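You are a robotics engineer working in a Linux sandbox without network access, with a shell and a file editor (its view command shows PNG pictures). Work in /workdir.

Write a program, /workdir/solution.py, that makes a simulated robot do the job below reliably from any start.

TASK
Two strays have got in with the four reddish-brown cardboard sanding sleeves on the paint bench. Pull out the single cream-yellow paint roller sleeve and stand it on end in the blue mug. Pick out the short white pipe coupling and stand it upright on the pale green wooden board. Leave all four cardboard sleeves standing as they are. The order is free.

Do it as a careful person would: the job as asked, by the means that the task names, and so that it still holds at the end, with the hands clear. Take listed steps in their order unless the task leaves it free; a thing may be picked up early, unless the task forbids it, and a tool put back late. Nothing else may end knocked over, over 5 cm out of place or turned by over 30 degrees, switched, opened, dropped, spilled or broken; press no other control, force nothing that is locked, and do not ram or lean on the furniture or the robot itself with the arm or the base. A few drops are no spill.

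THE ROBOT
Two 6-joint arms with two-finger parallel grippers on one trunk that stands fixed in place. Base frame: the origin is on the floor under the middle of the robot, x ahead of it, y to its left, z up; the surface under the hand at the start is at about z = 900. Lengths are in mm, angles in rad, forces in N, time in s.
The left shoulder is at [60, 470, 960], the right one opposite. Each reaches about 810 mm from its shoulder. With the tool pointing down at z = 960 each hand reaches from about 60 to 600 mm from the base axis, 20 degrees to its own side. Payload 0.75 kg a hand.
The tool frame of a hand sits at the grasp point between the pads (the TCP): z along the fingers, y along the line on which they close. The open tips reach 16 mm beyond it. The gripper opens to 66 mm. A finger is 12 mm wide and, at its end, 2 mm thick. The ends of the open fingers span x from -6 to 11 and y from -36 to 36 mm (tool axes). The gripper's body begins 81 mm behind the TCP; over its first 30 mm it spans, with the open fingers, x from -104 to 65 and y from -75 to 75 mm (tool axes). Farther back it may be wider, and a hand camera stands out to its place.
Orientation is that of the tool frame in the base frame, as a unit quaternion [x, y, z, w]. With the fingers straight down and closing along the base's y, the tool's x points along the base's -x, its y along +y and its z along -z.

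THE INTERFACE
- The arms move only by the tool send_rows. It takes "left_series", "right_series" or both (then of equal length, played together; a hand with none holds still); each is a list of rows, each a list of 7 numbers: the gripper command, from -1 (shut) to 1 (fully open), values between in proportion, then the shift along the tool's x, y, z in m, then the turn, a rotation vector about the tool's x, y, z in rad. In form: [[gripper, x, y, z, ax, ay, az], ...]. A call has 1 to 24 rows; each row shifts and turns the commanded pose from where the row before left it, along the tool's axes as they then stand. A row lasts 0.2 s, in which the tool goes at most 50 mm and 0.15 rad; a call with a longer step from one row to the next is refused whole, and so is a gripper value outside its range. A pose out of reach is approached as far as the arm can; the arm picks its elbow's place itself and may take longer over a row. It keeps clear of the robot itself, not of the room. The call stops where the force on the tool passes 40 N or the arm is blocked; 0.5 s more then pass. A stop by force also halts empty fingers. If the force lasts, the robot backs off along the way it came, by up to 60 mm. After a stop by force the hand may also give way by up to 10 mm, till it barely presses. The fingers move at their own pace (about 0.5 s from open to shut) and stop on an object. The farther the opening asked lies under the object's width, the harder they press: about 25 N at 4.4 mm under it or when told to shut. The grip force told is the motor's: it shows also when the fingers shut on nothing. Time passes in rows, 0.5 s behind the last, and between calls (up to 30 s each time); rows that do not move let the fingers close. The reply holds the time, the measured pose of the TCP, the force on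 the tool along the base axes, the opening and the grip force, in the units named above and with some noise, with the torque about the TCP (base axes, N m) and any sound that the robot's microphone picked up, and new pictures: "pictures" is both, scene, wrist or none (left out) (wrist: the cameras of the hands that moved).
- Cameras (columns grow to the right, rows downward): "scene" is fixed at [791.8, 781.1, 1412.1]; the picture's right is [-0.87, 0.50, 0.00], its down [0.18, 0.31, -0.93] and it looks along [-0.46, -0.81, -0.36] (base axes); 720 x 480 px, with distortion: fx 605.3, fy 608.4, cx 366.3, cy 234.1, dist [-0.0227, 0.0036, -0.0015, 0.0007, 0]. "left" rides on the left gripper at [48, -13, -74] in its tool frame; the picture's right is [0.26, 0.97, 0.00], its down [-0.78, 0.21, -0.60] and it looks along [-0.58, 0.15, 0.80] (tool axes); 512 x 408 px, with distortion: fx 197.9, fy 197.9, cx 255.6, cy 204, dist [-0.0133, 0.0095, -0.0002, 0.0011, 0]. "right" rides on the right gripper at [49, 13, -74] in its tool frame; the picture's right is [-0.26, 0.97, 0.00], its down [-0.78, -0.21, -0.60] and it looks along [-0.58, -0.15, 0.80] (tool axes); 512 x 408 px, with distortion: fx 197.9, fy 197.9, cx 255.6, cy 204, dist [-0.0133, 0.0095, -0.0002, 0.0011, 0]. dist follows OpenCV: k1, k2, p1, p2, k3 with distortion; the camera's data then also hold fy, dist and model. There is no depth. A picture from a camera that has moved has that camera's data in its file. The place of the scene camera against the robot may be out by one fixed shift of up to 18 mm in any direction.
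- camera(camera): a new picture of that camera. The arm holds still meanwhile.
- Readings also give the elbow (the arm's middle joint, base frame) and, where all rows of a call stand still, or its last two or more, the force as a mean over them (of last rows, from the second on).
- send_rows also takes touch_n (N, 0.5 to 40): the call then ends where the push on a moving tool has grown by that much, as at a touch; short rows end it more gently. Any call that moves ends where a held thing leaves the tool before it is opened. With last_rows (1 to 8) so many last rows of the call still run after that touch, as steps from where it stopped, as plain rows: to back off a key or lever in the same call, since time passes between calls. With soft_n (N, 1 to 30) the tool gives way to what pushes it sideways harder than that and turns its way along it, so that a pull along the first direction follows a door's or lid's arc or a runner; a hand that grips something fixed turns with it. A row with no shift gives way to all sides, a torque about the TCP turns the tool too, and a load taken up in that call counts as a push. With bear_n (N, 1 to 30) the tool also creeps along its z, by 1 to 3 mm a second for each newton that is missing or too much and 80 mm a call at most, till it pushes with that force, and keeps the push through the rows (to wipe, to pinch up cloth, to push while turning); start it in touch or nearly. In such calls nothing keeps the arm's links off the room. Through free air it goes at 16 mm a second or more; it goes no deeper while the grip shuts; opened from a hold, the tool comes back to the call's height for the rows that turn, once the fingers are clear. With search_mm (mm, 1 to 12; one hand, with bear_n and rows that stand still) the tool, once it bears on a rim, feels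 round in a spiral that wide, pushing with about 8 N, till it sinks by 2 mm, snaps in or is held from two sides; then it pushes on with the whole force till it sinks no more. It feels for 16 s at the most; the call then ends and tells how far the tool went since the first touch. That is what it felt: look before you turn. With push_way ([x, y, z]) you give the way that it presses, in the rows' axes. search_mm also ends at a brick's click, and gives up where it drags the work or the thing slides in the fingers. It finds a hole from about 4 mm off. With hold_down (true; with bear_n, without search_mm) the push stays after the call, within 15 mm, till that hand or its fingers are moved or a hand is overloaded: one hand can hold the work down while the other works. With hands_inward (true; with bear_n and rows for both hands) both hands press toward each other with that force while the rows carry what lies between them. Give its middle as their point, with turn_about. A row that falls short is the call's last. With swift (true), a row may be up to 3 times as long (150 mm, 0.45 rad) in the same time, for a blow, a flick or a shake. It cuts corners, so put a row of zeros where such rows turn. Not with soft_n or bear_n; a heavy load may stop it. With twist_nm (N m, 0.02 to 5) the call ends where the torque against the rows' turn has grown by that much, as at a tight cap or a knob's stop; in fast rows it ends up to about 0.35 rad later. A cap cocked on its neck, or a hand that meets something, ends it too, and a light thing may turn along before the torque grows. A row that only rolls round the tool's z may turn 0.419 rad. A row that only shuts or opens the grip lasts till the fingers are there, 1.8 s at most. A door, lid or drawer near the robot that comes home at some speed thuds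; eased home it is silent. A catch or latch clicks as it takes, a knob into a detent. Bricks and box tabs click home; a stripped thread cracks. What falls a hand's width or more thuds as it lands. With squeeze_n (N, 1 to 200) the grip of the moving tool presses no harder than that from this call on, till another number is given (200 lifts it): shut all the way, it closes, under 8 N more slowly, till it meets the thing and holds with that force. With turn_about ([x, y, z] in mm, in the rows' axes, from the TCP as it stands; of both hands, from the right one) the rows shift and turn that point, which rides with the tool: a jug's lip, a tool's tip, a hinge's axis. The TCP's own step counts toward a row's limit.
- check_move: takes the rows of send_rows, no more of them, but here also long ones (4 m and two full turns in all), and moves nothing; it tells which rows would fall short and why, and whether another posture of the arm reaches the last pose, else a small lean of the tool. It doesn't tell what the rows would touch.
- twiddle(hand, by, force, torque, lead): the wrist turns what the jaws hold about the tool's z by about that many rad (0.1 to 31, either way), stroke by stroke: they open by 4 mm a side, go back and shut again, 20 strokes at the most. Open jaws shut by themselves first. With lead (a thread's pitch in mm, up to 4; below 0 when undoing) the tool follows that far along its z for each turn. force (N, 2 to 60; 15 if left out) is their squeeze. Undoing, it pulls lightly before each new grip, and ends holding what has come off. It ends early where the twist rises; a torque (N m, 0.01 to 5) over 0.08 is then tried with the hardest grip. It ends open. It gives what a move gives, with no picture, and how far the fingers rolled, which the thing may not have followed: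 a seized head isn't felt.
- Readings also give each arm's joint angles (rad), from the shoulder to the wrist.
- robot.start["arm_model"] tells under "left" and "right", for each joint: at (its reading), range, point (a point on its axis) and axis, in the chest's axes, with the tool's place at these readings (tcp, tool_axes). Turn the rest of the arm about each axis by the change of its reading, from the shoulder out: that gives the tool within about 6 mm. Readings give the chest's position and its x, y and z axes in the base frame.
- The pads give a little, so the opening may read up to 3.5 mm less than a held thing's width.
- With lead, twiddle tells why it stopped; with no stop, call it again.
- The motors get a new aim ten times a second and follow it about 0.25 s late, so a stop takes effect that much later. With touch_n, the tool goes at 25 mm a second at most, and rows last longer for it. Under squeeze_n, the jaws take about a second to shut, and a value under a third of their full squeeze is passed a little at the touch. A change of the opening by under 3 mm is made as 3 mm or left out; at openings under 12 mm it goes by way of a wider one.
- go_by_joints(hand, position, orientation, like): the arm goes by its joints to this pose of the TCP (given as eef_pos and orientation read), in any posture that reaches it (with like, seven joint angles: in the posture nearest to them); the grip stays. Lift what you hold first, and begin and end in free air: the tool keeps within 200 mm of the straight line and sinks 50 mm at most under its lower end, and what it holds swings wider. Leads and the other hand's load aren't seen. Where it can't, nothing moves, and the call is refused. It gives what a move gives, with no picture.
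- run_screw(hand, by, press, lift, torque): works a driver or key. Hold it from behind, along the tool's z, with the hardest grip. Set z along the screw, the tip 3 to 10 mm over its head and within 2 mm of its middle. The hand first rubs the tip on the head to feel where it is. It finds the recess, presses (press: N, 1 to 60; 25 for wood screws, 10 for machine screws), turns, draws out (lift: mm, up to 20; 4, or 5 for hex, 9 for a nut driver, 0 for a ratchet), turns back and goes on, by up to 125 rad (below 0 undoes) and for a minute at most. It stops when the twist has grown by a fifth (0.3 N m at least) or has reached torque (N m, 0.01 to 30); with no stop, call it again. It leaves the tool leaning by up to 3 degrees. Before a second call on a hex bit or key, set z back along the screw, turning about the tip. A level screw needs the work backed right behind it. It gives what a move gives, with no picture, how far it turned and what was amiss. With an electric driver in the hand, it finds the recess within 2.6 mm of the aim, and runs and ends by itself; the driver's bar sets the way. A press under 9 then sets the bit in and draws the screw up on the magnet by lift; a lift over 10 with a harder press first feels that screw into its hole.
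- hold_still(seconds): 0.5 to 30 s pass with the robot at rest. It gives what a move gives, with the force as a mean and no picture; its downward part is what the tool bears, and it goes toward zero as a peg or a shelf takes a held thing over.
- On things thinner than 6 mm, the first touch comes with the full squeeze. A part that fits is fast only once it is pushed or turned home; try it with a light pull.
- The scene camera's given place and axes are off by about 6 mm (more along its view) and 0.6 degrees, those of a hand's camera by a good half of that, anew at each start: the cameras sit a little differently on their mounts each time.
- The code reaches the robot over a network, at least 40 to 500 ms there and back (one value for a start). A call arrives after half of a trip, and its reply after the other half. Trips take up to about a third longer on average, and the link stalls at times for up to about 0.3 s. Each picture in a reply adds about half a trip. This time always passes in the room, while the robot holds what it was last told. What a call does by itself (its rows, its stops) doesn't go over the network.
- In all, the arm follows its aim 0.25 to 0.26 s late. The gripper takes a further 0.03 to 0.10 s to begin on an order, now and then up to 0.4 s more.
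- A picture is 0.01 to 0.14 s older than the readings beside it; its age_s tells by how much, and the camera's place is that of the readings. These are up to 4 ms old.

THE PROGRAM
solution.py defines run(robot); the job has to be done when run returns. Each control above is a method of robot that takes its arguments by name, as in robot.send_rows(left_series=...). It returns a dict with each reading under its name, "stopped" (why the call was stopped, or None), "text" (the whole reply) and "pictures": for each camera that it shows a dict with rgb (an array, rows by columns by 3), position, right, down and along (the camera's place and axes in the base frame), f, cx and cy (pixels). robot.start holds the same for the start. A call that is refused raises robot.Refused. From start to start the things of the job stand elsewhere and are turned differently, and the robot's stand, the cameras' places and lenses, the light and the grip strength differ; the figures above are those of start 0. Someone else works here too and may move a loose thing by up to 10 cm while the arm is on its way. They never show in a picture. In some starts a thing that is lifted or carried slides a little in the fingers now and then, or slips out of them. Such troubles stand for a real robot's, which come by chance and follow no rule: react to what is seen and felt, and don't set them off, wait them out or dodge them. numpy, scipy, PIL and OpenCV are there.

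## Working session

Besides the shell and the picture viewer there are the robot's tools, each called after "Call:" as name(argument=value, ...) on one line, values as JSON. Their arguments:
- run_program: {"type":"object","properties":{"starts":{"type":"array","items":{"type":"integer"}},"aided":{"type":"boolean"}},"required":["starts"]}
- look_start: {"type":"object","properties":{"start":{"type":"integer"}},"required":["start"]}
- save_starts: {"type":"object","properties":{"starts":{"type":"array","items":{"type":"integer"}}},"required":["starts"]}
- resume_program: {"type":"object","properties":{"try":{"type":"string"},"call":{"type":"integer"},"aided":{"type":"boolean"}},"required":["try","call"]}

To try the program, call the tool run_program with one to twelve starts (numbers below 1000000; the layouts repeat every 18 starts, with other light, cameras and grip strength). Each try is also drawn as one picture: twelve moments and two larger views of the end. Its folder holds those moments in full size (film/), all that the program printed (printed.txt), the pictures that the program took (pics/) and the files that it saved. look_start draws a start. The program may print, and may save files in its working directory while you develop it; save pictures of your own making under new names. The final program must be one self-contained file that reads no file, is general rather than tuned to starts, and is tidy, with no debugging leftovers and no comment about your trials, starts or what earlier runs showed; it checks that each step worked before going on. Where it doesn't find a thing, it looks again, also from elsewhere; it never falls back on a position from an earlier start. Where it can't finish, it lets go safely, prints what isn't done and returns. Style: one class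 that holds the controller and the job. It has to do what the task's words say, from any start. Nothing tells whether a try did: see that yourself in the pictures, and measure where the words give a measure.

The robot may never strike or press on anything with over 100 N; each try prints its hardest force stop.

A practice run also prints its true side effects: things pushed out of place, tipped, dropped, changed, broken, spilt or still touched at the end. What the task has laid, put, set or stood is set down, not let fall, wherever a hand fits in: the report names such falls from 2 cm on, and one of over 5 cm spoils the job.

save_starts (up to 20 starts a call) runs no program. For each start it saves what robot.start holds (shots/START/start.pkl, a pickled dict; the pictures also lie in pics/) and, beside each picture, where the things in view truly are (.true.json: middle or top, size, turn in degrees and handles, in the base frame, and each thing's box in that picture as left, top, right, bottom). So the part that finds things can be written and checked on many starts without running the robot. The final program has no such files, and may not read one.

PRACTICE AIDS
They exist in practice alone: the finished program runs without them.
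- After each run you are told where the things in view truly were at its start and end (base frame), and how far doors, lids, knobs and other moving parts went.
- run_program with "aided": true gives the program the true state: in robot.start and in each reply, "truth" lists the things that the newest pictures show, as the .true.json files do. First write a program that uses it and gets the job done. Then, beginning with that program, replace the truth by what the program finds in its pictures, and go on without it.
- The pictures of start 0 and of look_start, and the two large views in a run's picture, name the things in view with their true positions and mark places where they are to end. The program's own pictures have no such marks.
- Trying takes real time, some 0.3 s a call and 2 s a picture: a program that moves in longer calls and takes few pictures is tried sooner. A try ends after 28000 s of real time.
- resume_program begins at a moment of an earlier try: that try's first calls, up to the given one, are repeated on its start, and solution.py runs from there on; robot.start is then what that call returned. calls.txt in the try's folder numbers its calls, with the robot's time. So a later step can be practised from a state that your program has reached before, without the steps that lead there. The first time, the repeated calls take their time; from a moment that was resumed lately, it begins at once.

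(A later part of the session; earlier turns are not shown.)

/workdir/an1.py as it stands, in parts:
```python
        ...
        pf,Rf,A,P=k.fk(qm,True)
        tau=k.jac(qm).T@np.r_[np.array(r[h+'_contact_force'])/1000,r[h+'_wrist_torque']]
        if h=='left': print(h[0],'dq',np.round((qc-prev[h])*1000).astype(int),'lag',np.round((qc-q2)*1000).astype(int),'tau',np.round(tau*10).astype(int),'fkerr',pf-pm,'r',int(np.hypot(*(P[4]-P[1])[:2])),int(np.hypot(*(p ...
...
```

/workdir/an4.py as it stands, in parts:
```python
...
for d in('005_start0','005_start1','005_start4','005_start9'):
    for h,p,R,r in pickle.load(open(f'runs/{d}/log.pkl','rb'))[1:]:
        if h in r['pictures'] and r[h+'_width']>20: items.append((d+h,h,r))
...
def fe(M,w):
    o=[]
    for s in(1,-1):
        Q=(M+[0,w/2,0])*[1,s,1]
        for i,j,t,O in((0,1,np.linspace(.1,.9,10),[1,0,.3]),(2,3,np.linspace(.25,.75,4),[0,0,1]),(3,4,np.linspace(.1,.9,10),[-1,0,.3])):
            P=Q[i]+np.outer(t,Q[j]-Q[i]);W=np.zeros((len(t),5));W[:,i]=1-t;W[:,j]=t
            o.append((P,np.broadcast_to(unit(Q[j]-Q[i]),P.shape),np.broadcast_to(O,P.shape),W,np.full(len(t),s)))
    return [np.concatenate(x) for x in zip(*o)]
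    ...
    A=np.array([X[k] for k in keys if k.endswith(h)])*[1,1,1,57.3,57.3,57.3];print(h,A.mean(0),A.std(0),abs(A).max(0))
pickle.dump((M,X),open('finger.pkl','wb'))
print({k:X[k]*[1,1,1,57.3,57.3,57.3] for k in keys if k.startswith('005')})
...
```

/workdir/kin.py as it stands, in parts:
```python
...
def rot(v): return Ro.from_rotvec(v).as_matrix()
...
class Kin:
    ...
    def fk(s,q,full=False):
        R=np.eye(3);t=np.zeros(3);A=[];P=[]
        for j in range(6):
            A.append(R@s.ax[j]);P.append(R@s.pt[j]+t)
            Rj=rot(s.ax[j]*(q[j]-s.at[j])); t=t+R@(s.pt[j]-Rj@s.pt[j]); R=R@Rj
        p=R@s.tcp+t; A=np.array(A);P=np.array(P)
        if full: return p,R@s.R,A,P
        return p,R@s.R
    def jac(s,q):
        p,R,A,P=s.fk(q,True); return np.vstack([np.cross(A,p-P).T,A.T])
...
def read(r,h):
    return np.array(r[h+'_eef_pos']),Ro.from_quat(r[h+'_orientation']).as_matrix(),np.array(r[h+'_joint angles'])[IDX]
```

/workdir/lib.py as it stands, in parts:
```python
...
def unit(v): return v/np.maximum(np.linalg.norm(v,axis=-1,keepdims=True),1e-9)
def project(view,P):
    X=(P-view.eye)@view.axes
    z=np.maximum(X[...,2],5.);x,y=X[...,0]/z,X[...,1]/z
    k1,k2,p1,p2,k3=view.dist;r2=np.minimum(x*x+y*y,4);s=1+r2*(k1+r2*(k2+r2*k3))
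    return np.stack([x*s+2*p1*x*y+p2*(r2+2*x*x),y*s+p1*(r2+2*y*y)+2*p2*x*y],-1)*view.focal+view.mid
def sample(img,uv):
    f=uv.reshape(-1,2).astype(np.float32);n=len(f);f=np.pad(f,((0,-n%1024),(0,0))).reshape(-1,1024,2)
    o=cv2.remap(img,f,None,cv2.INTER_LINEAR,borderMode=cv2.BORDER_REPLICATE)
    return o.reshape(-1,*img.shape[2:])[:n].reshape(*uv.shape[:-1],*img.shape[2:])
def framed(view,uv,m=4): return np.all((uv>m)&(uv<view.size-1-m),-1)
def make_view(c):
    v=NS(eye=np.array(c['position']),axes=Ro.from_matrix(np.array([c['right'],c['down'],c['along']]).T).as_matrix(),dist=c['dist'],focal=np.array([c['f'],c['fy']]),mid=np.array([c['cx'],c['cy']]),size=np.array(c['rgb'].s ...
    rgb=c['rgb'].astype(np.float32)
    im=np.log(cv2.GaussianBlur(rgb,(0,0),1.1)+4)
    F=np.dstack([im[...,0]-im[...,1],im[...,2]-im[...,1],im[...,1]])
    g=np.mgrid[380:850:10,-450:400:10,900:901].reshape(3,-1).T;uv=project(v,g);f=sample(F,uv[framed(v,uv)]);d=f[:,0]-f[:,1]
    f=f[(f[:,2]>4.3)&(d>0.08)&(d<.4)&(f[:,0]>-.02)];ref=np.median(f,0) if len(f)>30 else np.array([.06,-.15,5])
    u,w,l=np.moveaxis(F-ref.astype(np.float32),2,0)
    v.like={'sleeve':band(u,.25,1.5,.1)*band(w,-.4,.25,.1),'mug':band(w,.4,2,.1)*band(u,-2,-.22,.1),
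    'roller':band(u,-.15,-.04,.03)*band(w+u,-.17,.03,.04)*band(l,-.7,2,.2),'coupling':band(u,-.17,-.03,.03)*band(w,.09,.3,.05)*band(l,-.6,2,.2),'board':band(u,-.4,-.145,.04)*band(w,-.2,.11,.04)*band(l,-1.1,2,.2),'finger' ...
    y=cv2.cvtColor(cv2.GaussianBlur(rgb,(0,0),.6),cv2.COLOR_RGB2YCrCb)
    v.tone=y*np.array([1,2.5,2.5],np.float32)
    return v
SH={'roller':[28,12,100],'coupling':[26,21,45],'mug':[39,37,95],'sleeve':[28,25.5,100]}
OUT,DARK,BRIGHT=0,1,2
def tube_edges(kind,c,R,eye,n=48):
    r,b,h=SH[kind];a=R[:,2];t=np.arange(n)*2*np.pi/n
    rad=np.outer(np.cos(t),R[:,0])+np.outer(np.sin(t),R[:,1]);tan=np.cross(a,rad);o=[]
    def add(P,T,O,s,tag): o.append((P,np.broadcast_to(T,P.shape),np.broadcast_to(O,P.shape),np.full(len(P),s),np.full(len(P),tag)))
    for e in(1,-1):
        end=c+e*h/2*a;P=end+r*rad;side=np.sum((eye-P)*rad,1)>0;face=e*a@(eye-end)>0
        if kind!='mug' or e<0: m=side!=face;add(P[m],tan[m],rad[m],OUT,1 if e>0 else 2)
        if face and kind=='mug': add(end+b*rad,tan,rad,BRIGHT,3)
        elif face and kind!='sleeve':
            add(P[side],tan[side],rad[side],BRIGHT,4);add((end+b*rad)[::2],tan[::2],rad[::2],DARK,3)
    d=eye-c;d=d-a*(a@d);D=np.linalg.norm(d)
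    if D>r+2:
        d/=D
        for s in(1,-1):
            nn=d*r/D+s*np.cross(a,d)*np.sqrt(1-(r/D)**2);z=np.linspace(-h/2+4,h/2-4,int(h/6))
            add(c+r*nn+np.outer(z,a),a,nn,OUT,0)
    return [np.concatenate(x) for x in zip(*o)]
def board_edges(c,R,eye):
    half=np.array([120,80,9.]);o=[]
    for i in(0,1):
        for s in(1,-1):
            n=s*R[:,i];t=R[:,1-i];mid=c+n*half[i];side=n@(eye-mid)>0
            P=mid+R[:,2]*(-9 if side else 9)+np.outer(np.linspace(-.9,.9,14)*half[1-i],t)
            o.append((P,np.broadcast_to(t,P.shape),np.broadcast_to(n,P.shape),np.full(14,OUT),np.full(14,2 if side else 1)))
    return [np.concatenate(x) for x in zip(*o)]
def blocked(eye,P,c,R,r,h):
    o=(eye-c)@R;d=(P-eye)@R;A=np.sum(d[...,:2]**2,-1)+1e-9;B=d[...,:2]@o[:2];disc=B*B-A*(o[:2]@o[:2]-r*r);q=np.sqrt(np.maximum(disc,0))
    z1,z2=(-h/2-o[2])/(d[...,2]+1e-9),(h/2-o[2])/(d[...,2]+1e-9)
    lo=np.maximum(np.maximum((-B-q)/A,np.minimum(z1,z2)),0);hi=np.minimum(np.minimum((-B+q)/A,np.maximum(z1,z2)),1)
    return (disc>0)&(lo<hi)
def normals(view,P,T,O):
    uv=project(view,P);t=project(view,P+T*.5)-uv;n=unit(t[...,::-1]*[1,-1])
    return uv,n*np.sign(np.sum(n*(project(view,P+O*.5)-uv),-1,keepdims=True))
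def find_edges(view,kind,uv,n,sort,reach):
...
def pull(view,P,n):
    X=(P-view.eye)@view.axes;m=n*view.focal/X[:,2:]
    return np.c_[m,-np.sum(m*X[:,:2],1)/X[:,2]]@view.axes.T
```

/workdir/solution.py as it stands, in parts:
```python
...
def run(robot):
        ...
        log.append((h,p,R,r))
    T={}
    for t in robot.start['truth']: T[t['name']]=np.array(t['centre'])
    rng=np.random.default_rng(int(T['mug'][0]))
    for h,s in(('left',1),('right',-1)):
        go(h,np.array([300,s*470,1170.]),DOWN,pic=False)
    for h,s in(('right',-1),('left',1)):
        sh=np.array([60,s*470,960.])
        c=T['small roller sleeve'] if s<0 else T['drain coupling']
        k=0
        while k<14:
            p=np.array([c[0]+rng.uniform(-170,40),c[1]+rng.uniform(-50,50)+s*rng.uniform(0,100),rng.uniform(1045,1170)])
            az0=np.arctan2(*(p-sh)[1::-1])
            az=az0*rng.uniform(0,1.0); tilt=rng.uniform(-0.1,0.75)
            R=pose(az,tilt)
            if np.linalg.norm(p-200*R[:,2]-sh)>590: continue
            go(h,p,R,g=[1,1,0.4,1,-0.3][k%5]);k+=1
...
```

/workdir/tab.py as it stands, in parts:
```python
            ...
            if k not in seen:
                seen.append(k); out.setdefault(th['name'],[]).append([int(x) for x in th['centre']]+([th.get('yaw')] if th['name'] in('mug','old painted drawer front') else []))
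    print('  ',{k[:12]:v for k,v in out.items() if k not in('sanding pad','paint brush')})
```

View /workdir/pics/a.png

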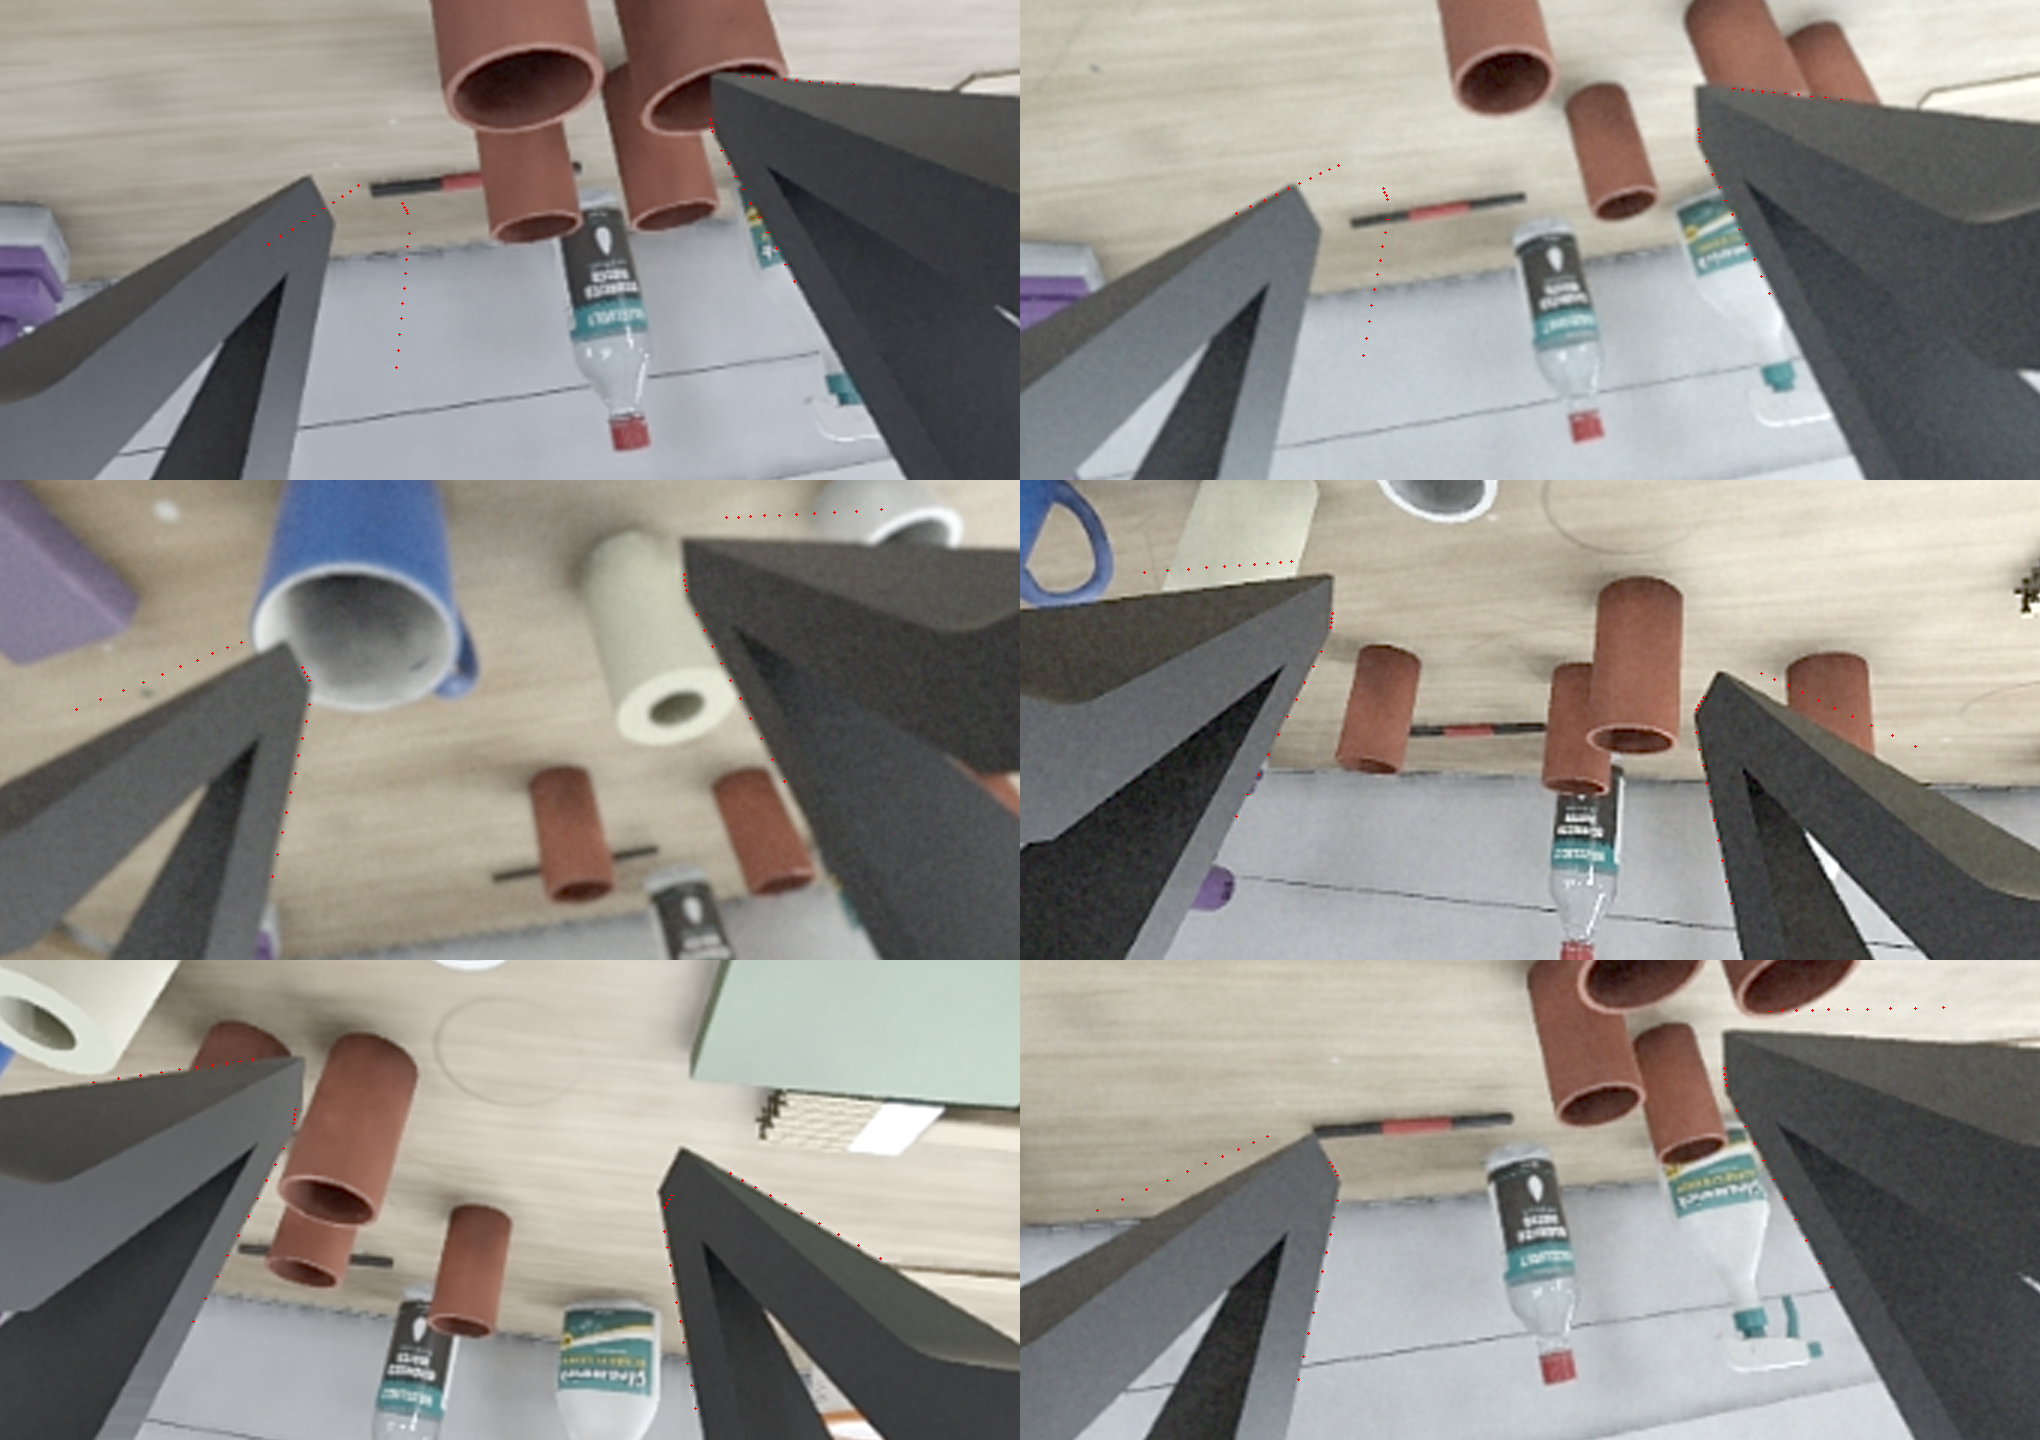

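```bash
cd /workdir; cat > an5.py <<'E'
import pickle
from lib import *
from scipy.optimize import least_squares
np.set_printoptions(suppress=True,linewidth=200,precision=2)
log=pickle.load(open('runs/005_start1/log.pkl','rb'))
r=[r for h,p,R,r in log[1:] if 'right' in r['pictures'] and r['right_width']>20][1];h='right'
v=make_view(r['pictures'][h]);p,R,_=read(r,h);e0=R.T@(v.eye-p);v.axes=R.T@v.axes;w=r['right_width'];print(w)
obs={-1:np.array([[186.7,174],[193.3,190],[90,225],[173,278]]),1:np.array([[317.7,140],[319.3,159.3],[430,142.7],[383,278]])}
def f(x):
    v.eye=e0+x[:3];M=np.array([[x[3],0,16],[x[4],0,16],[x[5],x[6],-20],[x[7],x[8],-20]]);o=[(x[3]+x[4])*1]
    for s in obs:
        U=project(v,(M+[0,w/2,0])*[1,s,1]);o+=list((U[:2]-obs[s][:2]).ravel())
        for i in(0,1):
            t=unit(U[i+2]-U[i]);d=obs[s][i+2]-U[i];o.append(t[0]*d[1]-t[1]*d[0])
    return o
s=least_squares(f,[0,0,0,6,-6,20,10,-20,2]);print(s.x,s.fun)
E
python3 an5.py
```

```text
66.0
[ -7.96   0.61   0.65   4.8   -4.8    4.72  44.31 -16.63   3.35] [-0.   -0.93 -0.45  0.64 -0.95  0.    0.    0.22  0.74  0.08  0.49 -0.    0.  ]
```

```bash
cd /workdir; sed -i 's/^M=np.array.*/M=np.array([[4.8,0,16],[4.7,44,-20],[4.8,0,16],[-4.8,0,16],[-16.6,3.3,-20.]])+[3,0,0]/; s/np.linspace(.1,.9,10),\[1,0,.3\]/np.linspace(.05,.6,10),[1,0,.3]/' an4.py; python3 an4.py
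```

```text
left [ 48.7  -12.83 -73.46] [0.72 0.6  0.34] 0.001289660388502234
right [ 48.63  12.96 -73.72] [0.57 0.67 0.24] 0.0012618199222363153
[[  8.28   2.65  16.  ]
 [ 15.48  18.5  -20.  ]
 [  7.8    0.15  16.38]
 [ -1.47   0.08  16.26]
 [-14.82   3.85 -20.  ]] 0.1370515376329422 66
left [-0.04 -0.12 -0.62 -0.09  0.03 -0.07] [3.44 2.32 3.37 0.18 0.12 0.21] [6.82 5.03 8.58 0.54 0.33 0.4 ]
right [-0.06  0.66  0.13  0.08 -0.02 -0.04] [2.9  2.29 3.27 0.16 0.1  0.21] [6.39 5.69 6.41 0.55 0.29 0.49]
{'005_start0left': array([ 5.9 , -3.36, -1.91, -0.01,  0.33,  0.12]), '005_start0right': array([-0.12, -3.21,  1.73,  0.09, -0.1 ,  0.08]), '005_start1left': array([ 1.44, -2.17, -0.3 ,  0.04,  0.26,  0.07]), '005_start1right': array([-4.39,  1.01,  0.13, -0.09, -0.14,  0.3 ]), '005_start4left': array([-1.61, -2.1 , -0.69, -0.54,  0.03, -0.4 ]), '005_start4right': array([-1.09,  4.14,  3.08,  0.14, -0.23, -0.24]), '005_start9left': array([ 4.66,  1.22, -3.24,  0.03, -0.04,  0.3 ]), '005_start9right': array([-2.55, -0.53,  3.24,  0.55,  0.16,  0.23])}
```

View /workdir/pics/a.png

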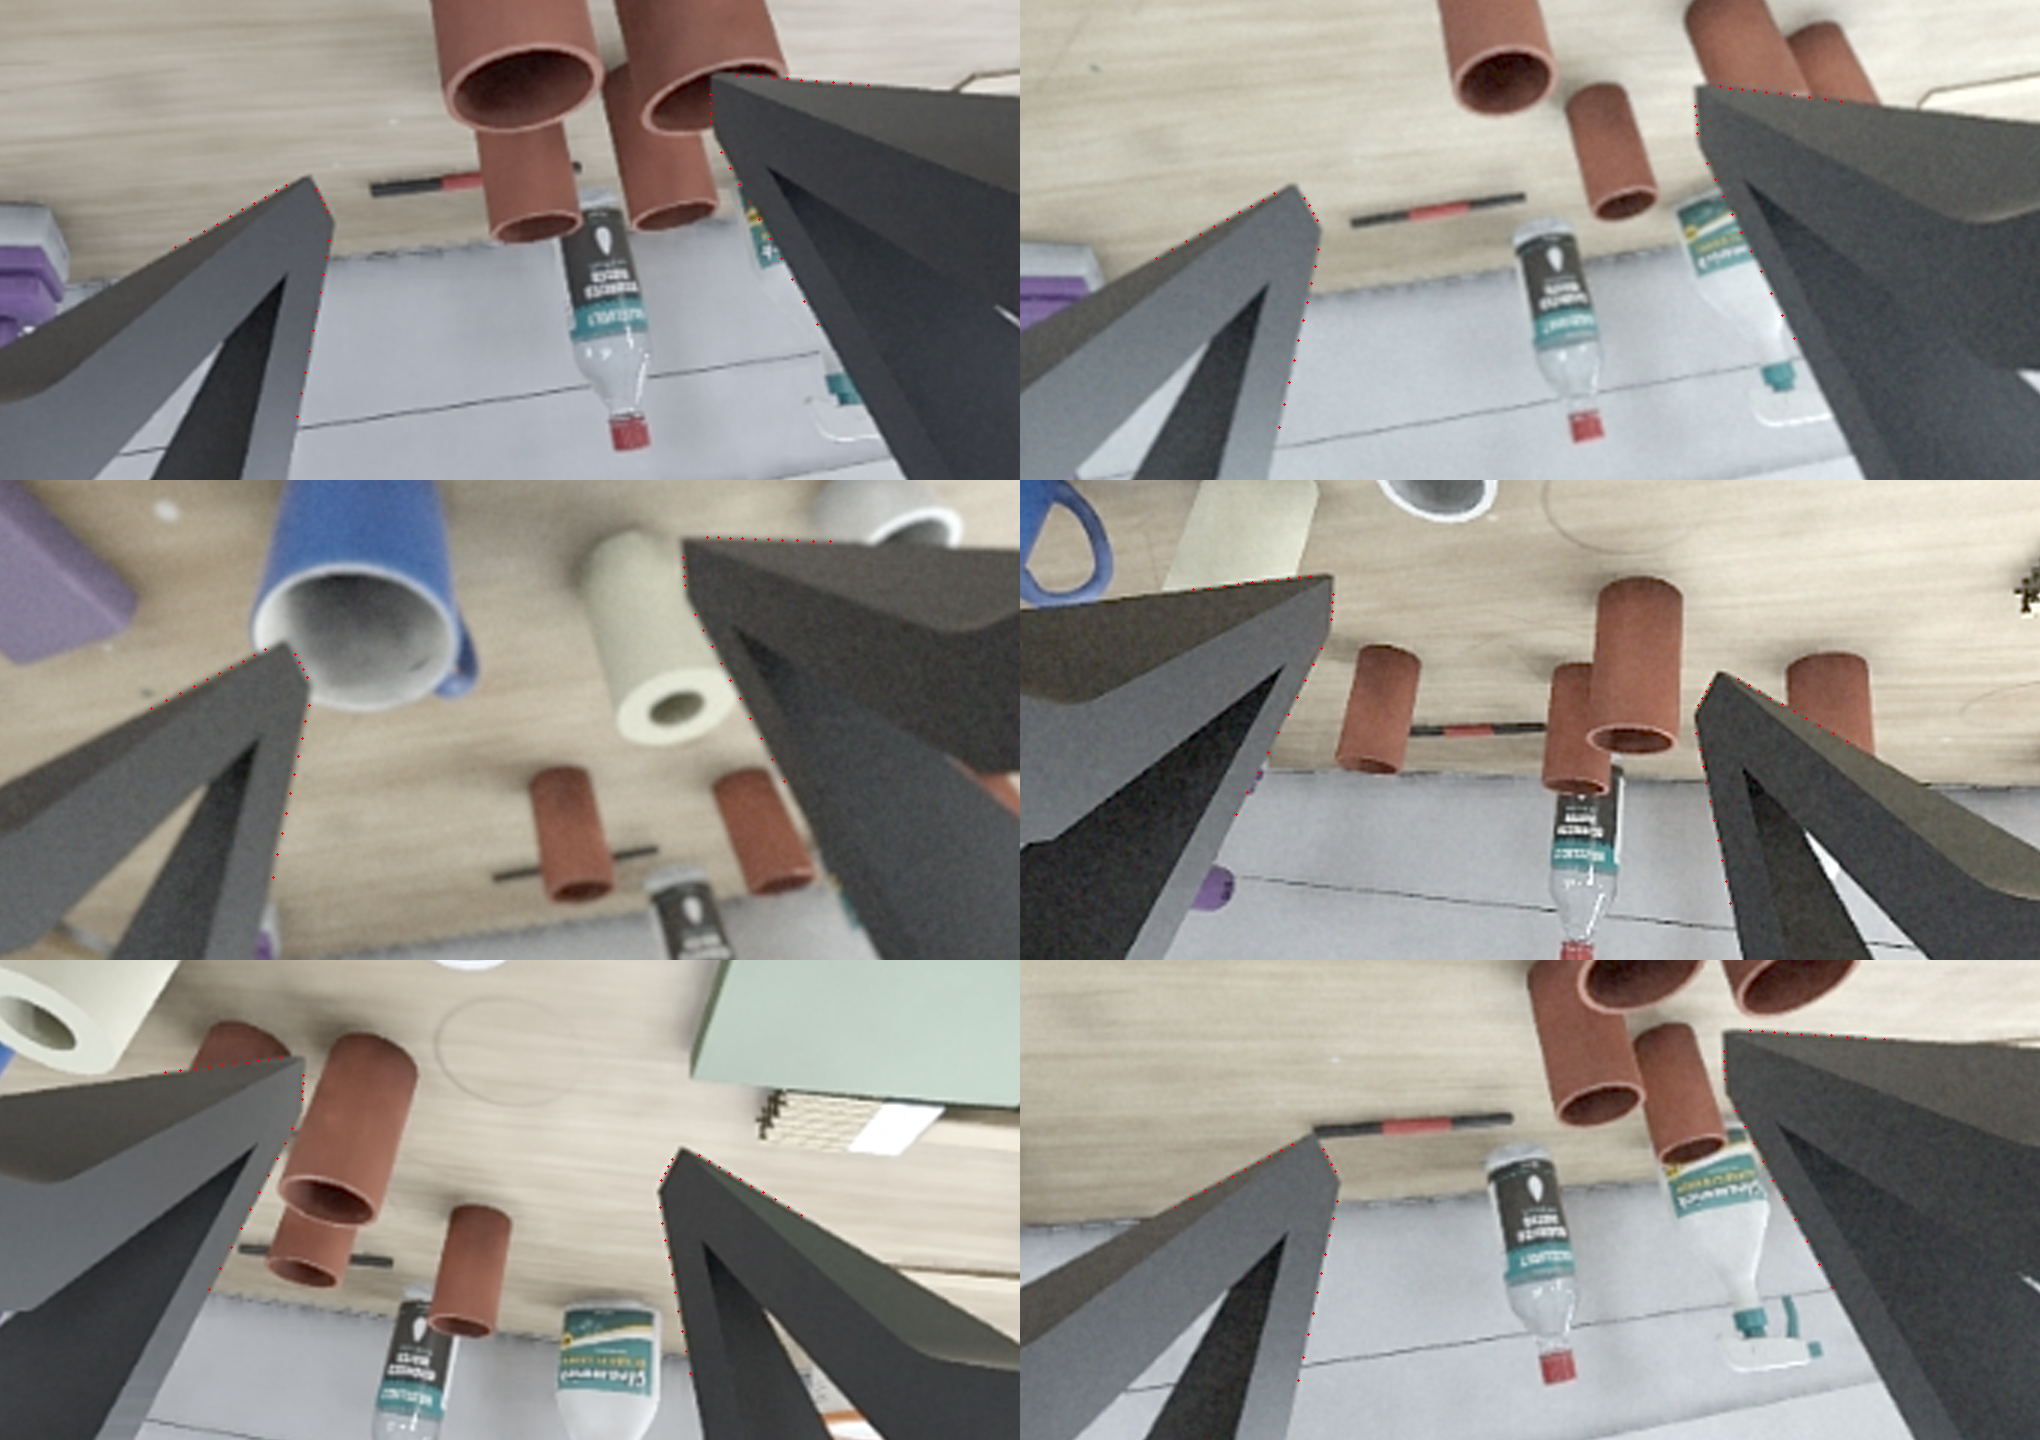

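```bash
cd /workdir; cat > an6.py <<'E'
import pickle,sys
from lib import *
np.set_printoptions(suppress=True,linewidth=200,precision=1)
M,X=pickle.load(open('finger.pkl','rb'))
NAMES={'small roller sleeve':'roller','mug':'mug','drain coupling':'coupling','sanding sleeve':'sleeve','old painted drawer front':'board'}
HULL=np.array([[8.3,2.7,16.3],[7.8,0,16.3],[-1.5,0,16.3],[-1.5,2.7,16.3],[-27,7,-55],[-27,32,-55],[19,25,-35],[19,5,-35],[33,7,-52],[33,32,-52],[30,7,-68],[30,32,-68],[-27,7,-80],[-27,32,-80]])
def fmask(v,p,R,w):
    m=np.zeros(v.size[::-1],np.uint8)
    for s in(1,-1):
        U=project(v,p+((HULL+[0,w/2,0])*[1,s,1])@R.T)
        cv2.fillConvexPoly(m,cv2.convexHull(np.round(U).astype(np.int32)),1)
    return cv2.dilate(m,np.ones((9,9),np.uint8))
def edges(v,B,mask):
    o=[]
    for i,(k,c,R) in enumerate(B):
        P,T,O,S,tag=board_edges(c,R,v.eye) if k=='board' else tube_edges(k,c,R,v.eye)
        uv,n=normals(v,P,T,O);ok=framed(v,uv,6)&((P-v.eye)@v.axes[:,2]>20)&(sample(mask,uv)==0)
        for j,(k2,c2,R2) in enumerate(B):
            if j!=i and k2!='board': ok&=~blocked(v.eye,P,c2,R2,SH[k2][0]+3,SH[k2][2]+6)
        if ok.sum(): o.append((k,P[ok],uv[ok],n[ok],S[ok],tag[ok],O[ok]))
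    return o
OUTS={};RES={}
for d in sys.argv[1:]:
  log=pickle.load(open(f'runs/{d}/log.pkl','rb'));st=log[0][3];TT={}
  for t in st['truth']:
      if t['name']=='sanding sleeve':TT[len(TT)]=t
  x={h:np.zeros(6) for h in('left','right')}
  for idx,(h,pc,Rc,r) in enumerate(log):
    for t in r.get('truth',[]):
        if t['name'] in NAMES and t['name']!='sanding sleeve': TT[t['name']]=t
    if h not in r['pictures']: continue
    B=[(NAMES[t['name']],np.array(t['centre'])+[0,0,.5 if t['name'] in('mug','drain coupling') else 0],rot([0,0,np.radians(t['yaw'])])) for t in TT.values()]
    v=make_view(r['pictures'][h]);p,R,q=read(r,h);m=X[d+h]
    e0=R.T@(v.eye-p)+m[:3];a0=rot(m[3:])@R.T@v.axes
    def setcam(x):
        Rt=rot(x[3:])@R;v.eye=p+x[:3]+Rt@e0;v.axes=Rt@a0
    setcam(np.zeros(6));mask=fmask(v,p,R,r[h+'_width'])
    y=x[h].copy();setcam(y);E=edges(v,B,mask);best=(-1e9,)
    for roll in np.radians(np.arange(-6,6.1,1.5)):
        S=np.mgrid[-24:25:2,-24:25:2].reshape(2,-1).T;sc=0
        for k,P,uv,n,s,tag,O in E:
            uv=uv[s==OUT];n=n[s==OUT];dd=uv-v.mid;U=(uv+roll*dd[:,::-1]*[-1,1])[None]+S[:,None]*(1+(dd/v.focal)**2)
            if len(uv): sc=sc+(sample(v.like[k],U-3*n)-sample(v.like[k],U+3*n)).sum(1)
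        if sc.max()>best[0]:best=(sc.max(),roll,S[sc.argmax()])
    w_=v.axes@np.array([best[2][1]/198,-best[2][0]/198,-best[1]]);y[3:]+=w_;y[:3]+=np.cross(w_,p-v.eye)
    for it in range(12):
        setcam(y);H=np.diag(np.array([20,20,20,.1,.1,.1])**-2.);b=-H@y;rr=[];E=edges(v,B,mask);keep=[]
        for k,P,uv,n,s,tag,O in E:
            off,ok,stg=find_edges(v,k,uv,n,s,7 if it<4 else 4 if it<7 else 2)
            g=pull(v,P,n);J=-np.c_[g,np.cross(P-p-y[:3],g)];w=ok/(1+(off/(3 if it<4 else .8))**2)/.6**2*(.3 if k=='board' else 1)
            H+=J.T@(J*w[:,None]);b+=J.T@(w*off);rr+=list(off[ok]);keep.append((k,tag,off,ok,np.sum(g*O,1),np.linalg.norm(P-v.eye,axis=1)))
        y+=np.linalg.solve(H,b)
    n=sum(len(e[1]) for e in E);sd=np.sqrt(np.diag(np.linalg.inv(H)));good=(np.abs(rr)<1).sum()/n
    print(d[4:],idx,h[0],y*[1,1,1,57.3,57.3,57.3],'sd',sd*[1,1,1,57.3,57.3,57.3],n,round(good,2),np.median(np.abs(rr)).round(2)) if d==sys.argv[1] or good<.6 else 0
    if good>.6:
        x[h]=y;OUTS.setdefault(d+h,[]).append((q,p,R,y,np.linalg.inv(H),Kin(st,h),r[h+'_contact_force']))
        for k,tag,off,ok,gg,D in keep:
            for t in set(tag): mm=(tag==t)&ok&(D<330);RES.setdefault((k,int(t)),[]).extend(off[mm])
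for k in sorted(RES): print(k,len(RES[k]),np.round(np.median(RES[k]),2),np.round(np.std(RES[k]),2),end=' | ')
pickle.dump(OUTS,open('err.pkl','wb'))
E
time python3 an6.py 005_start1 005_start0 005_start4 005_start9
```

```text
start1 3 r [-4.3 -0.6  3.7  2.7  0.4 -4.4] sd [0.3 0.3 0.4 0.1 0.1 0. ] 505 0.7 0.38
start1 4 r [-3.5  0.6  3.7  3.   0.3 -4.5] sd [0.4 0.4 0.4 0.1 0.1 0.1] 339 0.68 0.28
start1 5 r [-2.1 -0.7  2.7  4.   0.4 -4.1] sd [0.2 0.3 0.3 0.1 0.1 0.1] 307 0.61 0.28
start1 6 r [-1.7 -1.5  3.1  4.2  1.  -3.6] sd [0.2 0.3 0.3 0.1 0.1 0. ] 331 0.79 0.45
start1 7 r [-0.8 -1.   1.1  4.9  0.8 -3.4] sd [0.4 0.3 0.3 0.1 0.1 0. ] 423 0.74 0.25
start1 8 r [-2.6 -0.9  2.7  2.2 -0.2 -4.6] sd [0.2 0.3 0.5 0.1 0.1 0. ] 297 0.58 0.37
start1 9 r [-1.1 -1.2  2.4  3.9  0.5 -4. ] sd [0.1 0.2 0.2 0.1 0.1 0. ] 213 0.67 0.28
start1 10 r [-1.2 -0.4  2.4  3.4  0.3 -4.5] sd [0.2 0.2 0.2 0.1 0.1 0. ] 292 0.66 0.3
start1 11 r [-2.5 -0.7  1.1  3.7  0.3 -3.8] sd [0.2 0.2 0.3 0.1 0.1 0. ] 214 0.68 0.42
start1 12 r [-1.9  0.4  4.7  3.7  0.7 -4. ] sd [0.6 0.6 1.  0.1 0.2 0.1] 186 0.91 0.29
start1 13 r [-1.4 -0.3  2.1  3.3  0.6 -4.8] sd [0.3 0.2 0.2 0.1 0.  0. ] 382 0.75 0.3
start1 14 r [-3.5  0.1  2.1  3.8  0.4 -4.5] sd [0.3 0.3 0.3 0.1 0.1 0.1] 313 0.69 0.27
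start1 15 r [-2.8 -0.5  3.2  2.6  0.4 -4.6] sd [0.3 0.3 0.4 0.1 0.1 0. ] 390 0.75 0.41
start1 16 r [-2.7 -0.7  1.9  4.4  0.8 -4. ] sd [0.2 0.3 0.3 0.1 0.1 0. ] 480 0.72 0.34
start1 18 l [ 0.4  1.  -0.2  1.1 -0.3 -1.4] sd [0.2 0.3 0.4 0.1 0.1 0. ] 367 0.91 0.12
start1 19 l [ 0.1  0.3 -0.6  1.4 -0.3 -1.3] sd [0.2 0.3 0.4 0.1 0.1 0. ] 441 0.87 0.16
start1 20 l [-0.2  0.3 -0.   1.3  0.1 -1.3] sd [0.2 0.3 0.3 0.1 0.1 0. ] 268 0.94 0.16
start1 21 l [-0.6  1.3 -0.   1.3  0.  -1.4] sd [0.2 0.4 0.3 0.1 0.1 0. ] 321 0.94 0.17
start1 22 l [ 0.5  0.3 -0.1  1.6 -0.2 -1.2] sd [0.2 0.3 0.4 0.1 0.1 0. ] 375 0.81 0.14
start1 23 l [ 0.4  0.6 -0.9  1.1 -0.4 -1.4] sd [0.2 0.3 0.3 0.1 0.1 0. ] 427 0.91 0.14
start1 24 l [-0.5  0.3 -0.8  1.3 -0.2 -1.4] sd [0.2 0.3 0.4 0.1 0.1 0. ] 395 0.88 0.14
start1 25 l [ 0.6  0.6 -1.3  1.2 -0.4 -1.3] sd [0.2 0.2 0.3 0.1 0.1 0. ] 395 0.92 0.14
start1 26 l [-1.3 -0.3  0.4  1.4 -0.1 -1.3] sd [0.3 0.4 0.6 0.1 0.1 0. ] 399 0.87 0.17
start1 27 l [ 0.9 -0.7  0.3  1.6 -0.2 -1.1] sd [0.4 0.5 0.5 0.1 0.1 0.1] 279 0.86 0.18
start1 28 l [-0.7  0.6 -0.4  1.4  0.  -1.4] sd [0.2 0.4 0.3 0.1 0.1 0. ] 410 0.9 0.16
start1 29 l [ 0.3  0.5 -1.1  1.3 -0.4 -1.2] sd [0.2 0.3 0.3 0.1 0.  0. ] 418 0.89 0.14
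start1 30 l [ 0.1 -0.1 -0.8  0.9 -0.5 -1.5] sd [0.3 0.4 0.5 0.1 0.1 0. ] 434 0.95 0.17
start1 31 l [ 0.1  0.7  0.1  1.6  0.  -1.1] sd [0.1 0.2 0.3 0.1 0.  0. ] 424 0.93 0.14
start9 7 r [ 0.8 -2.2 -1.3  0.   1.1 -2. ] sd [0.2 0.1 0.2 0.  0.1 0. ] 369 0.59 0.21
start9 9 r [-18.3  -8.2  10.4   1.8   2.2  -2.8] sd [0.6 0.4 0.5 0.1 0.1 0.1] 344 0.56 0.76
('board', 1) 600 -0.64 0.66 | ('board', 2) 263 -0.79 1.23 | ('coupling', 0) 575 0.03 0.52 | ('coupling', 1) 1171 0.04 0.15 | ('coupling', 2) 764 -0.1 0.22 | ('coupling', 3) 1180 -0.06 0.18 | ('coupling', 4) 1159 0.14 0.48 | ('mug', 0) 144 0.37 1.75 | ('mug', 2) 63 -0.12 2.07 | ('mug', 3) 404 -0.16 1.97 | ('roller', 0) 1335 0.04 0.52 | ('roller', 1) 1210 0.09 0.26 | ('roller', 2) 719 -0.16 0.42 | ('roller', 3) 1174 0.95 0.73 | ('roller', 4) 1097 0.04 0.46 | ('sleeve', 0) 771 -0.13 0.45 | ('sleeve', 1) 691 -0.31 0.94 | ('sleeve', 2) 325 -0.31 0.25 | 
real	0m17.918s
user	0m16.780s
sys	0m0.228s
```

```bash
cd /workdir; sed -i "s/np.array(t\['centre'\])+\[0,0,.5 if t\['name'\] in('mug','drain coupling') else 0\]/np.array(t['centre'])+[0,0,.5 if t['name'] in('mug','drain coupling') else 0]-(t['name']=='mug')*19*rot([0,0,np.radians(t['yaw'])])[:,0]/" an6.py; sed -i "s/'roller':\[28,12,100\]/'roller':[28,13,100]/" lib.py; sed -i 's/if d==sys.argv\[1\] or good<.6/if good<.6/' an6.py; python3 an6.py 005_start1 005_start0 005_start4 005_start9
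cat > an7.py <<'E'
import pickle
from lib import *
np.set_printoptions(suppress=True,linewidth=200,precision=1)
O=pickle.load(open('err.pkl','rb'));U=np.array([1,1,1,57.3,57.3,57.3])
def tool(q,p,R,k): B=np.zeros((6,6));B[:3,:3]=R;B[3:,3:]=R;return B
def joints(q,p,R,k): return k.jac(q)
def sag(q,p,R,k):
    p,R,A,P=k.fk(q,True);J=k.jac(q);m=[(P[2]*.5+P[1]*.5,.8,1),(P[3],.9,2),(P[4],.5,3),(P[4]*.5+p*.5,.8,5)]
    tau=np.array([sum(A[j]@np.cross(c-P[j],[0,0,-9.81e-3*w]) for c,w,l in m if l>=j) for j in range(6)])
    return (J*tau)[:,[1,2,4]]
def base(q,p,R,k): return np.eye(6)[:,:3]
MODELS={'tool':[(tool,[3]*3+[.06]*3)],'tool+base':[(tool,[3]*3+[.06]*3),(base,[3]*3)],'tool+joints':[(tool,[3]*3+[.06]*3),(joints,[.005]*6)],'tool+joints+sag':[(tool,[3]*3+[.06]*3),(joints,[.005]*6),(sag,[.003]*3)]}
for name,mod in MODELS.items():
    print(name);allr=[]
    for key,L in O.items():
        sig=np.concatenate([s for f,s in mod]);H=np.diag(sig**-2.);b=0;Bs=[]
        for q,p,R,y,C,k,F in L:
            B=np.hstack([f(q,p,R,k) for f,s in mod]);W=np.linalg.inv(C*2+np.diag([.5]*3+[.002]*3)**2);H=H+B.T@W@B;b=b+B.T@W@y;Bs.append(B)
        x=np.linalg.solve(H,b);r=np.array([l[3]-B@x for l,B in zip(L,Bs)])*U;allr+=list(r)
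        if name=='tool+joints+sag':print('  ',key[4:],len(L),'tool',x[:6]*U,'joints mrad',x[6:12]*1e3,'sag',x[12:]*1e3,'res',np.round(r.std(0)*10)/10)
    print('  rms',np.sqrt(np.mean(np.square(allr),0)).round(2).tolist())
E
python3 an7.py
```

```text
('board', 1) 601 -0.55 0.76 | ('board', 2) 257 -0.8 1.3 | ('coupling', 0) 576 0.03 0.54 | ('coupling', 1) 1185 0.04 0.19 | ('coupling', 2) 755 -0.09 0.26 | ('coupling', 3) 1200 -0.05 0.19 | ('coupling', 4) 1180 0.14 0.46 | ('mug', 0) 768 -0.18 0.98 | ('mug', 2) 398 -2.09 0.97 | ('mug', 3) 1770 1.29 0.9 | ('roller', 0) 1395 0.01 0.58 | ('roller', 1) 1253 -0.01 0.33 | ('roller', 2) 771 -0.24 0.47 | ('roller', 3) 1241 0.22 0.48 | ('roller', 4) 1136 0.06 0.55 | ('sleeve', 0) 800 -0.13 0.45 | ('sleeve', 1) 707 -0.56 0.97 | ('sleeve', 2) 341 -0.25 0.2 | tool
  rms [1.39, 1.12, 1.66, 0.67, 0.43, 0.43]
tool+base
  rms [1.02, 1.1, 1.71, 0.68, 0.43, 0.43]
tool+joints
  rms [0.82, 0.77, 1.28, 0.26, 0.21, 0.1]
tool+joints+sag
   start1right 14 tool [ 4.6 -0.4 -0.4 -0.5 -0.2  4.4] joints mrad [-11.2 -10.3  -4.2  26.3  -3.2   0.5] sag [ 1.1 -0.9  2.6] res [0.9 1.2 2.  0.4 0.3 0.2]
   start1left 14 tool [-1.1  1.1 -1.9 -0.2 -0.   1.8] joints mrad [ 1.8  3.5 -1.1 -1.1  7.  -0.2] sag [ 0.3 -0.6  1.7] res [0.7 0.5 0.7 0.2 0.1 0. ]
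   start0right 14 tool [-2.7 -2.2 -1.  -0.2  0.  -1.9] joints mrad [-4.9  0.9 -1.   8.6 17.1 -0.1] sag [-0.   0.8  0.8] res [0.6 0.9 1.2 0.2 0.2 0.1]
   start0left 14 tool [1.4 3.5 1.4 0.4 0.3 1.1] joints mrad [-24.4 -15.7   3.9  82.8   7.   -0.1] sag [ 0.3 -1.6  1.8] res [0.8 0.6 1.  0.2 0.2 0.1]
   start4right 14 tool [-1.1 -0.9  1.4 -0.1  0.2  2.8] joints mrad [-12.5  -8.    0.3  28.9  12.2   0.4] sag [0.3 0.5 4. ] res [0.8 0.7 1.5 0.2 0.2 0.1]
   start4left 14 tool [-0.6 -1.3 -1.4 -0.3  0.1  0.3] joints mrad [-2.5  8.2 -3.  -5.8 14.8 -0.1] sag [-0.5 -0.1  0.9] res [1.1 0.8 1.1 0.2 0.2 0.1]
   start9right 14 tool [-1.5 -0.7  0.4 -0.2  0.2  2. ] joints mrad [ 0.1 -1.9 -1.2 -5.9 13.3  0.2] sag [0.2 0.7 0.6] res [0.8 0.6 0.4 0.2 0.2 0.1]
   start9left 14 tool [ 2.2 -0.4 -0.1  0.  -0.1 -4.1] joints mrad [-4.6 -9.1  3.7 22.7 -3.2  0.4] sag [ 0.6 -1.4  0.1] res [0.5 0.6 0.9 0.3 0.1 0. ]
  rms [0.8, 0.76, 1.22, 0.26, 0.21, 0.11]
```

```bash
cd /workdir; python3 - <<'E'
import re
s=open('lib.py').read()
s=s.replace("""SH={'roller':[28,13,100],'coupling':[26,21,45],'mug':[39,37,95],'sleeve':[28,25.5,100]}""","""SH={'roller':[28,13.2,100],'coupling':[26,21,45],'mug':[39,38.2,95],'sleeve':[28,25.5,100]}""")
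s=s.replace("P=end+r*rad;side","P=end+(r-3*(kind=='mug'))*rad;side")
open('lib.py','w').write(s)
s=open('an6.py').read()
s=s.replace("keep.append((k,tag,off,ok,np.sum(g*O,1),np.linalg.norm(P-v.eye,axis=1)))","keep.append((k,tag,off,ok,np.c_[np.sum(g*O,1),g[:,2],g[:,2]*0+1,P[:,2]],np.linalg.norm(P-v.eye,axis=1)))")
s=s.replace("RES.setdefault((k,int(t)),[]).extend(off[mm])","RES.setdefault((k,int(t)),[]).extend(np.c_[off[mm],gg[mm]])")
s=re.sub(r"for k in sorted\(RES\): .*\n","""from scipy.optimize import least_squares
for k in sorted(RES):
    A=np.array(RES[k]);F=A[:,1:3] if k[1] else np.c_[A[:,1],A[:,1]*(A[:,4]-950)/50]
    x=least_squares(lambda x:F@x-A[:,0],[0,0],loss='cauchy',f_scale=.3);print(k,len(A),'dr,dz(or taper)',x.x.round(2).tolist(),'mad',np.median(abs(x.fun)).round(2))
""",s)
open('an6.py','w').write(s)
s=open('an7.py').read()
s=s.replace("MODELS={","""def turns(q,p,R,k): J=k.jac(q);J[:3]=0;return J
def sagt(q,p,R,k): J=sag(q,p,R,k);J[:3]=0;return J
MODELS={'turns+tool':[(tool,[2]*3+[.003]*3),(turns,[.03]*6)],'turns+tool+joints':[(tool,[2]*3+[.003]*3),(turns,[.01]*3+[.05]*3),(joints,[.004]*6)],'turns+tool+joints+sag':[(tool,[2]*3+[.003]*3),(turns,[.01]*3+[.05]*3),(joints,[.004]*6),(sag,[.002]*3),(sagt,[.01]*3)],""").replace("name=='tool+joints+sag'","name=='turns+tool+joints'")
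open('an7.py','w').write(s)
E
python3 an6.py 005_start1 005_start0 005_start4 005_start9; python3 an7.py
```

```text
('board', 1) 601 dr,dz(or taper) [-1.44, 1.14] mad 0.38
('board', 2) 255 dr,dz(or taper) [0.2, 1.51] mad 0.88
('coupling', 0) 572 dr,dz(or taper) [-0.08, -0.2] mad 0.17
('coupling', 1) 1184 dr,dz(or taper) [-0.11, 0.25] mad 0.09
('coupling', 2) 760 dr,dz(or taper) [-0.09, 0.03] mad 0.1
('coupling', 3) 1198 dr,dz(or taper) [-0.02, -0.02] mad 0.12
('coupling', 4) 1179 dr,dz(or taper) [0.03, -0.17] mad 0.16
('mug', 0) 787 dr,dz(or taper) [-0.21, 1.26] mad 0.32
('mug', 2) 499 dr,dz(or taper) [1.13, 2.85] mad 0.23
('mug', 3) 1817 dr,dz(or taper) [0.19, 0.22] mad 0.46
('roller', 0) 1399 dr,dz(or taper) [0.02, 0.05] mad 0.26
('roller', 1) 1250 dr,dz(or taper) [-0.14, 0.17] mad 0.16
('roller', 2) 774 dr,dz(or taper) [-0.4, -0.2] mad 0.3
('roller', 3) 1241 dr,dz(or taper) [0.21, -0.05] mad 0.16
('roller', 4) 1137 dr,dz(or taper) [0.08, 0.01] mad 0.16
('sleeve', 0) 800 dr,dz(or taper) [-0.17, 0.07] mad 0.17
('sleeve', 1) 705 dr,dz(or taper) [0.21, -1.25] mad 0.51
('sleeve', 2) 340 dr,dz(or taper) [-0.35, 0.12] mad 0.12
turns+tool
  rms [1.31, 0.91, 1.47, 0.16, 0.17, 0.08]
turns+tool+joints
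   start1right 14 tool [ 2.2 -0.3 -1.3 -0.   0.2  0. ] joints mrad [ -9.1   0.9   0.9  25.4 -21.2  76. ] sag [-2.  -1.1 -4.8  4.5  5.3  0.5] res [0.6 0.8 1.2 0.2 0.2 0.1]
   start1left 14 tool [ 0.4  1.2 -0.3 -0.  -0.1  0. ] joints mrad [ -0.3   2.4   2.4  -1.7   5.8 -30.5] sag [ 0.9  1.6 -2.5  0.2  1.7 -0.2] res [0.6 0.4 0.7 0.1 0.1 0.1]
   start0right 14 tool [-0.8 -1.  -0.  -0.1 -0.1 -0. ] joints mrad [  3.6  -1.3  -1.3  12.4  12.5 -29.1] sag [-4.5 -2.9  5.3 -1.7  9.7 -0.2] res [0.7 0.8 0.5 0.1 0.1 0.1]
   start0left 14 tool [ 4.1  2.5  2.5  0.  -0.2  0. ] joints mrad [-24.3   2.    2.   63.2  -4.8 -31. ] sag [-11.9 -12.   -5.1  35.4   5.6  -0.2] res [1.1 1.3 1.6 0.1 0.2 0.1]
   start4right 14 tool [ 0.4 -0.5  2.2  0.1  0.   0. ] joints mrad [ 0.1 -0.6 -0.6 17.9 10.3 53.2] sag [-7.6 -5.6  3.4 12.4  6.3  0.3] res [0.6 0.7 1.6 0.1 0.2 0.1]
   start4left 14 tool [ 1.2 -0.4  0.5  0.  -0.1  0. ] joints mrad [ 1.4  2.3  2.3 -6.3 18.9 -4.1] sag [-3.8 -2.1 -0.8 -1.6  1.4 -0. ] res [0.9 0.6 1.2 0.2 0.2 0.1]
   start9right 14 tool [-0.2 -0.3  1.1 -0.1 -0.   0. ] joints mrad [ 9.  -1.7 -1.7 -0.  15.5 40.6] sag [-1.  -0.8  2.1 -6.6  7.5  0.3] res [0.7 0.5 0.5 0.1 0.1 0. ]
   start9left 14 tool [ 1.7  0.8  0.5  0.1 -0.1 -0. ] joints mrad [-21.5  -1.   -1.   19.9  -1.5  57.7] sag [ 3.3 -4.9 -1.   6.9 -4.7  0.4] res [0.4 0.5 0.9 0.1 0.1 0. ]
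  rms [0.73, 0.75, 1.12, 0.15, 0.17, 0.08]
turns+tool+joints+sag
  rms [0.73, 0.74, 1.11, 0.15, 0.15, 0.08]
tool
  rms [1.29, 1.03, 1.47, 0.64, 0.42, 0.42]
tool+base
  rms [0.89, 1.01, 1.54, 0.65, 0.41, 0.42]
tool+joints
  rms [0.7, 0.63, 1.02, 0.18, 0.18, 0.09]
tool+joints+sag
  rms [0.69, 0.62, 0.98, 0.18, 0.17, 0.09]
```

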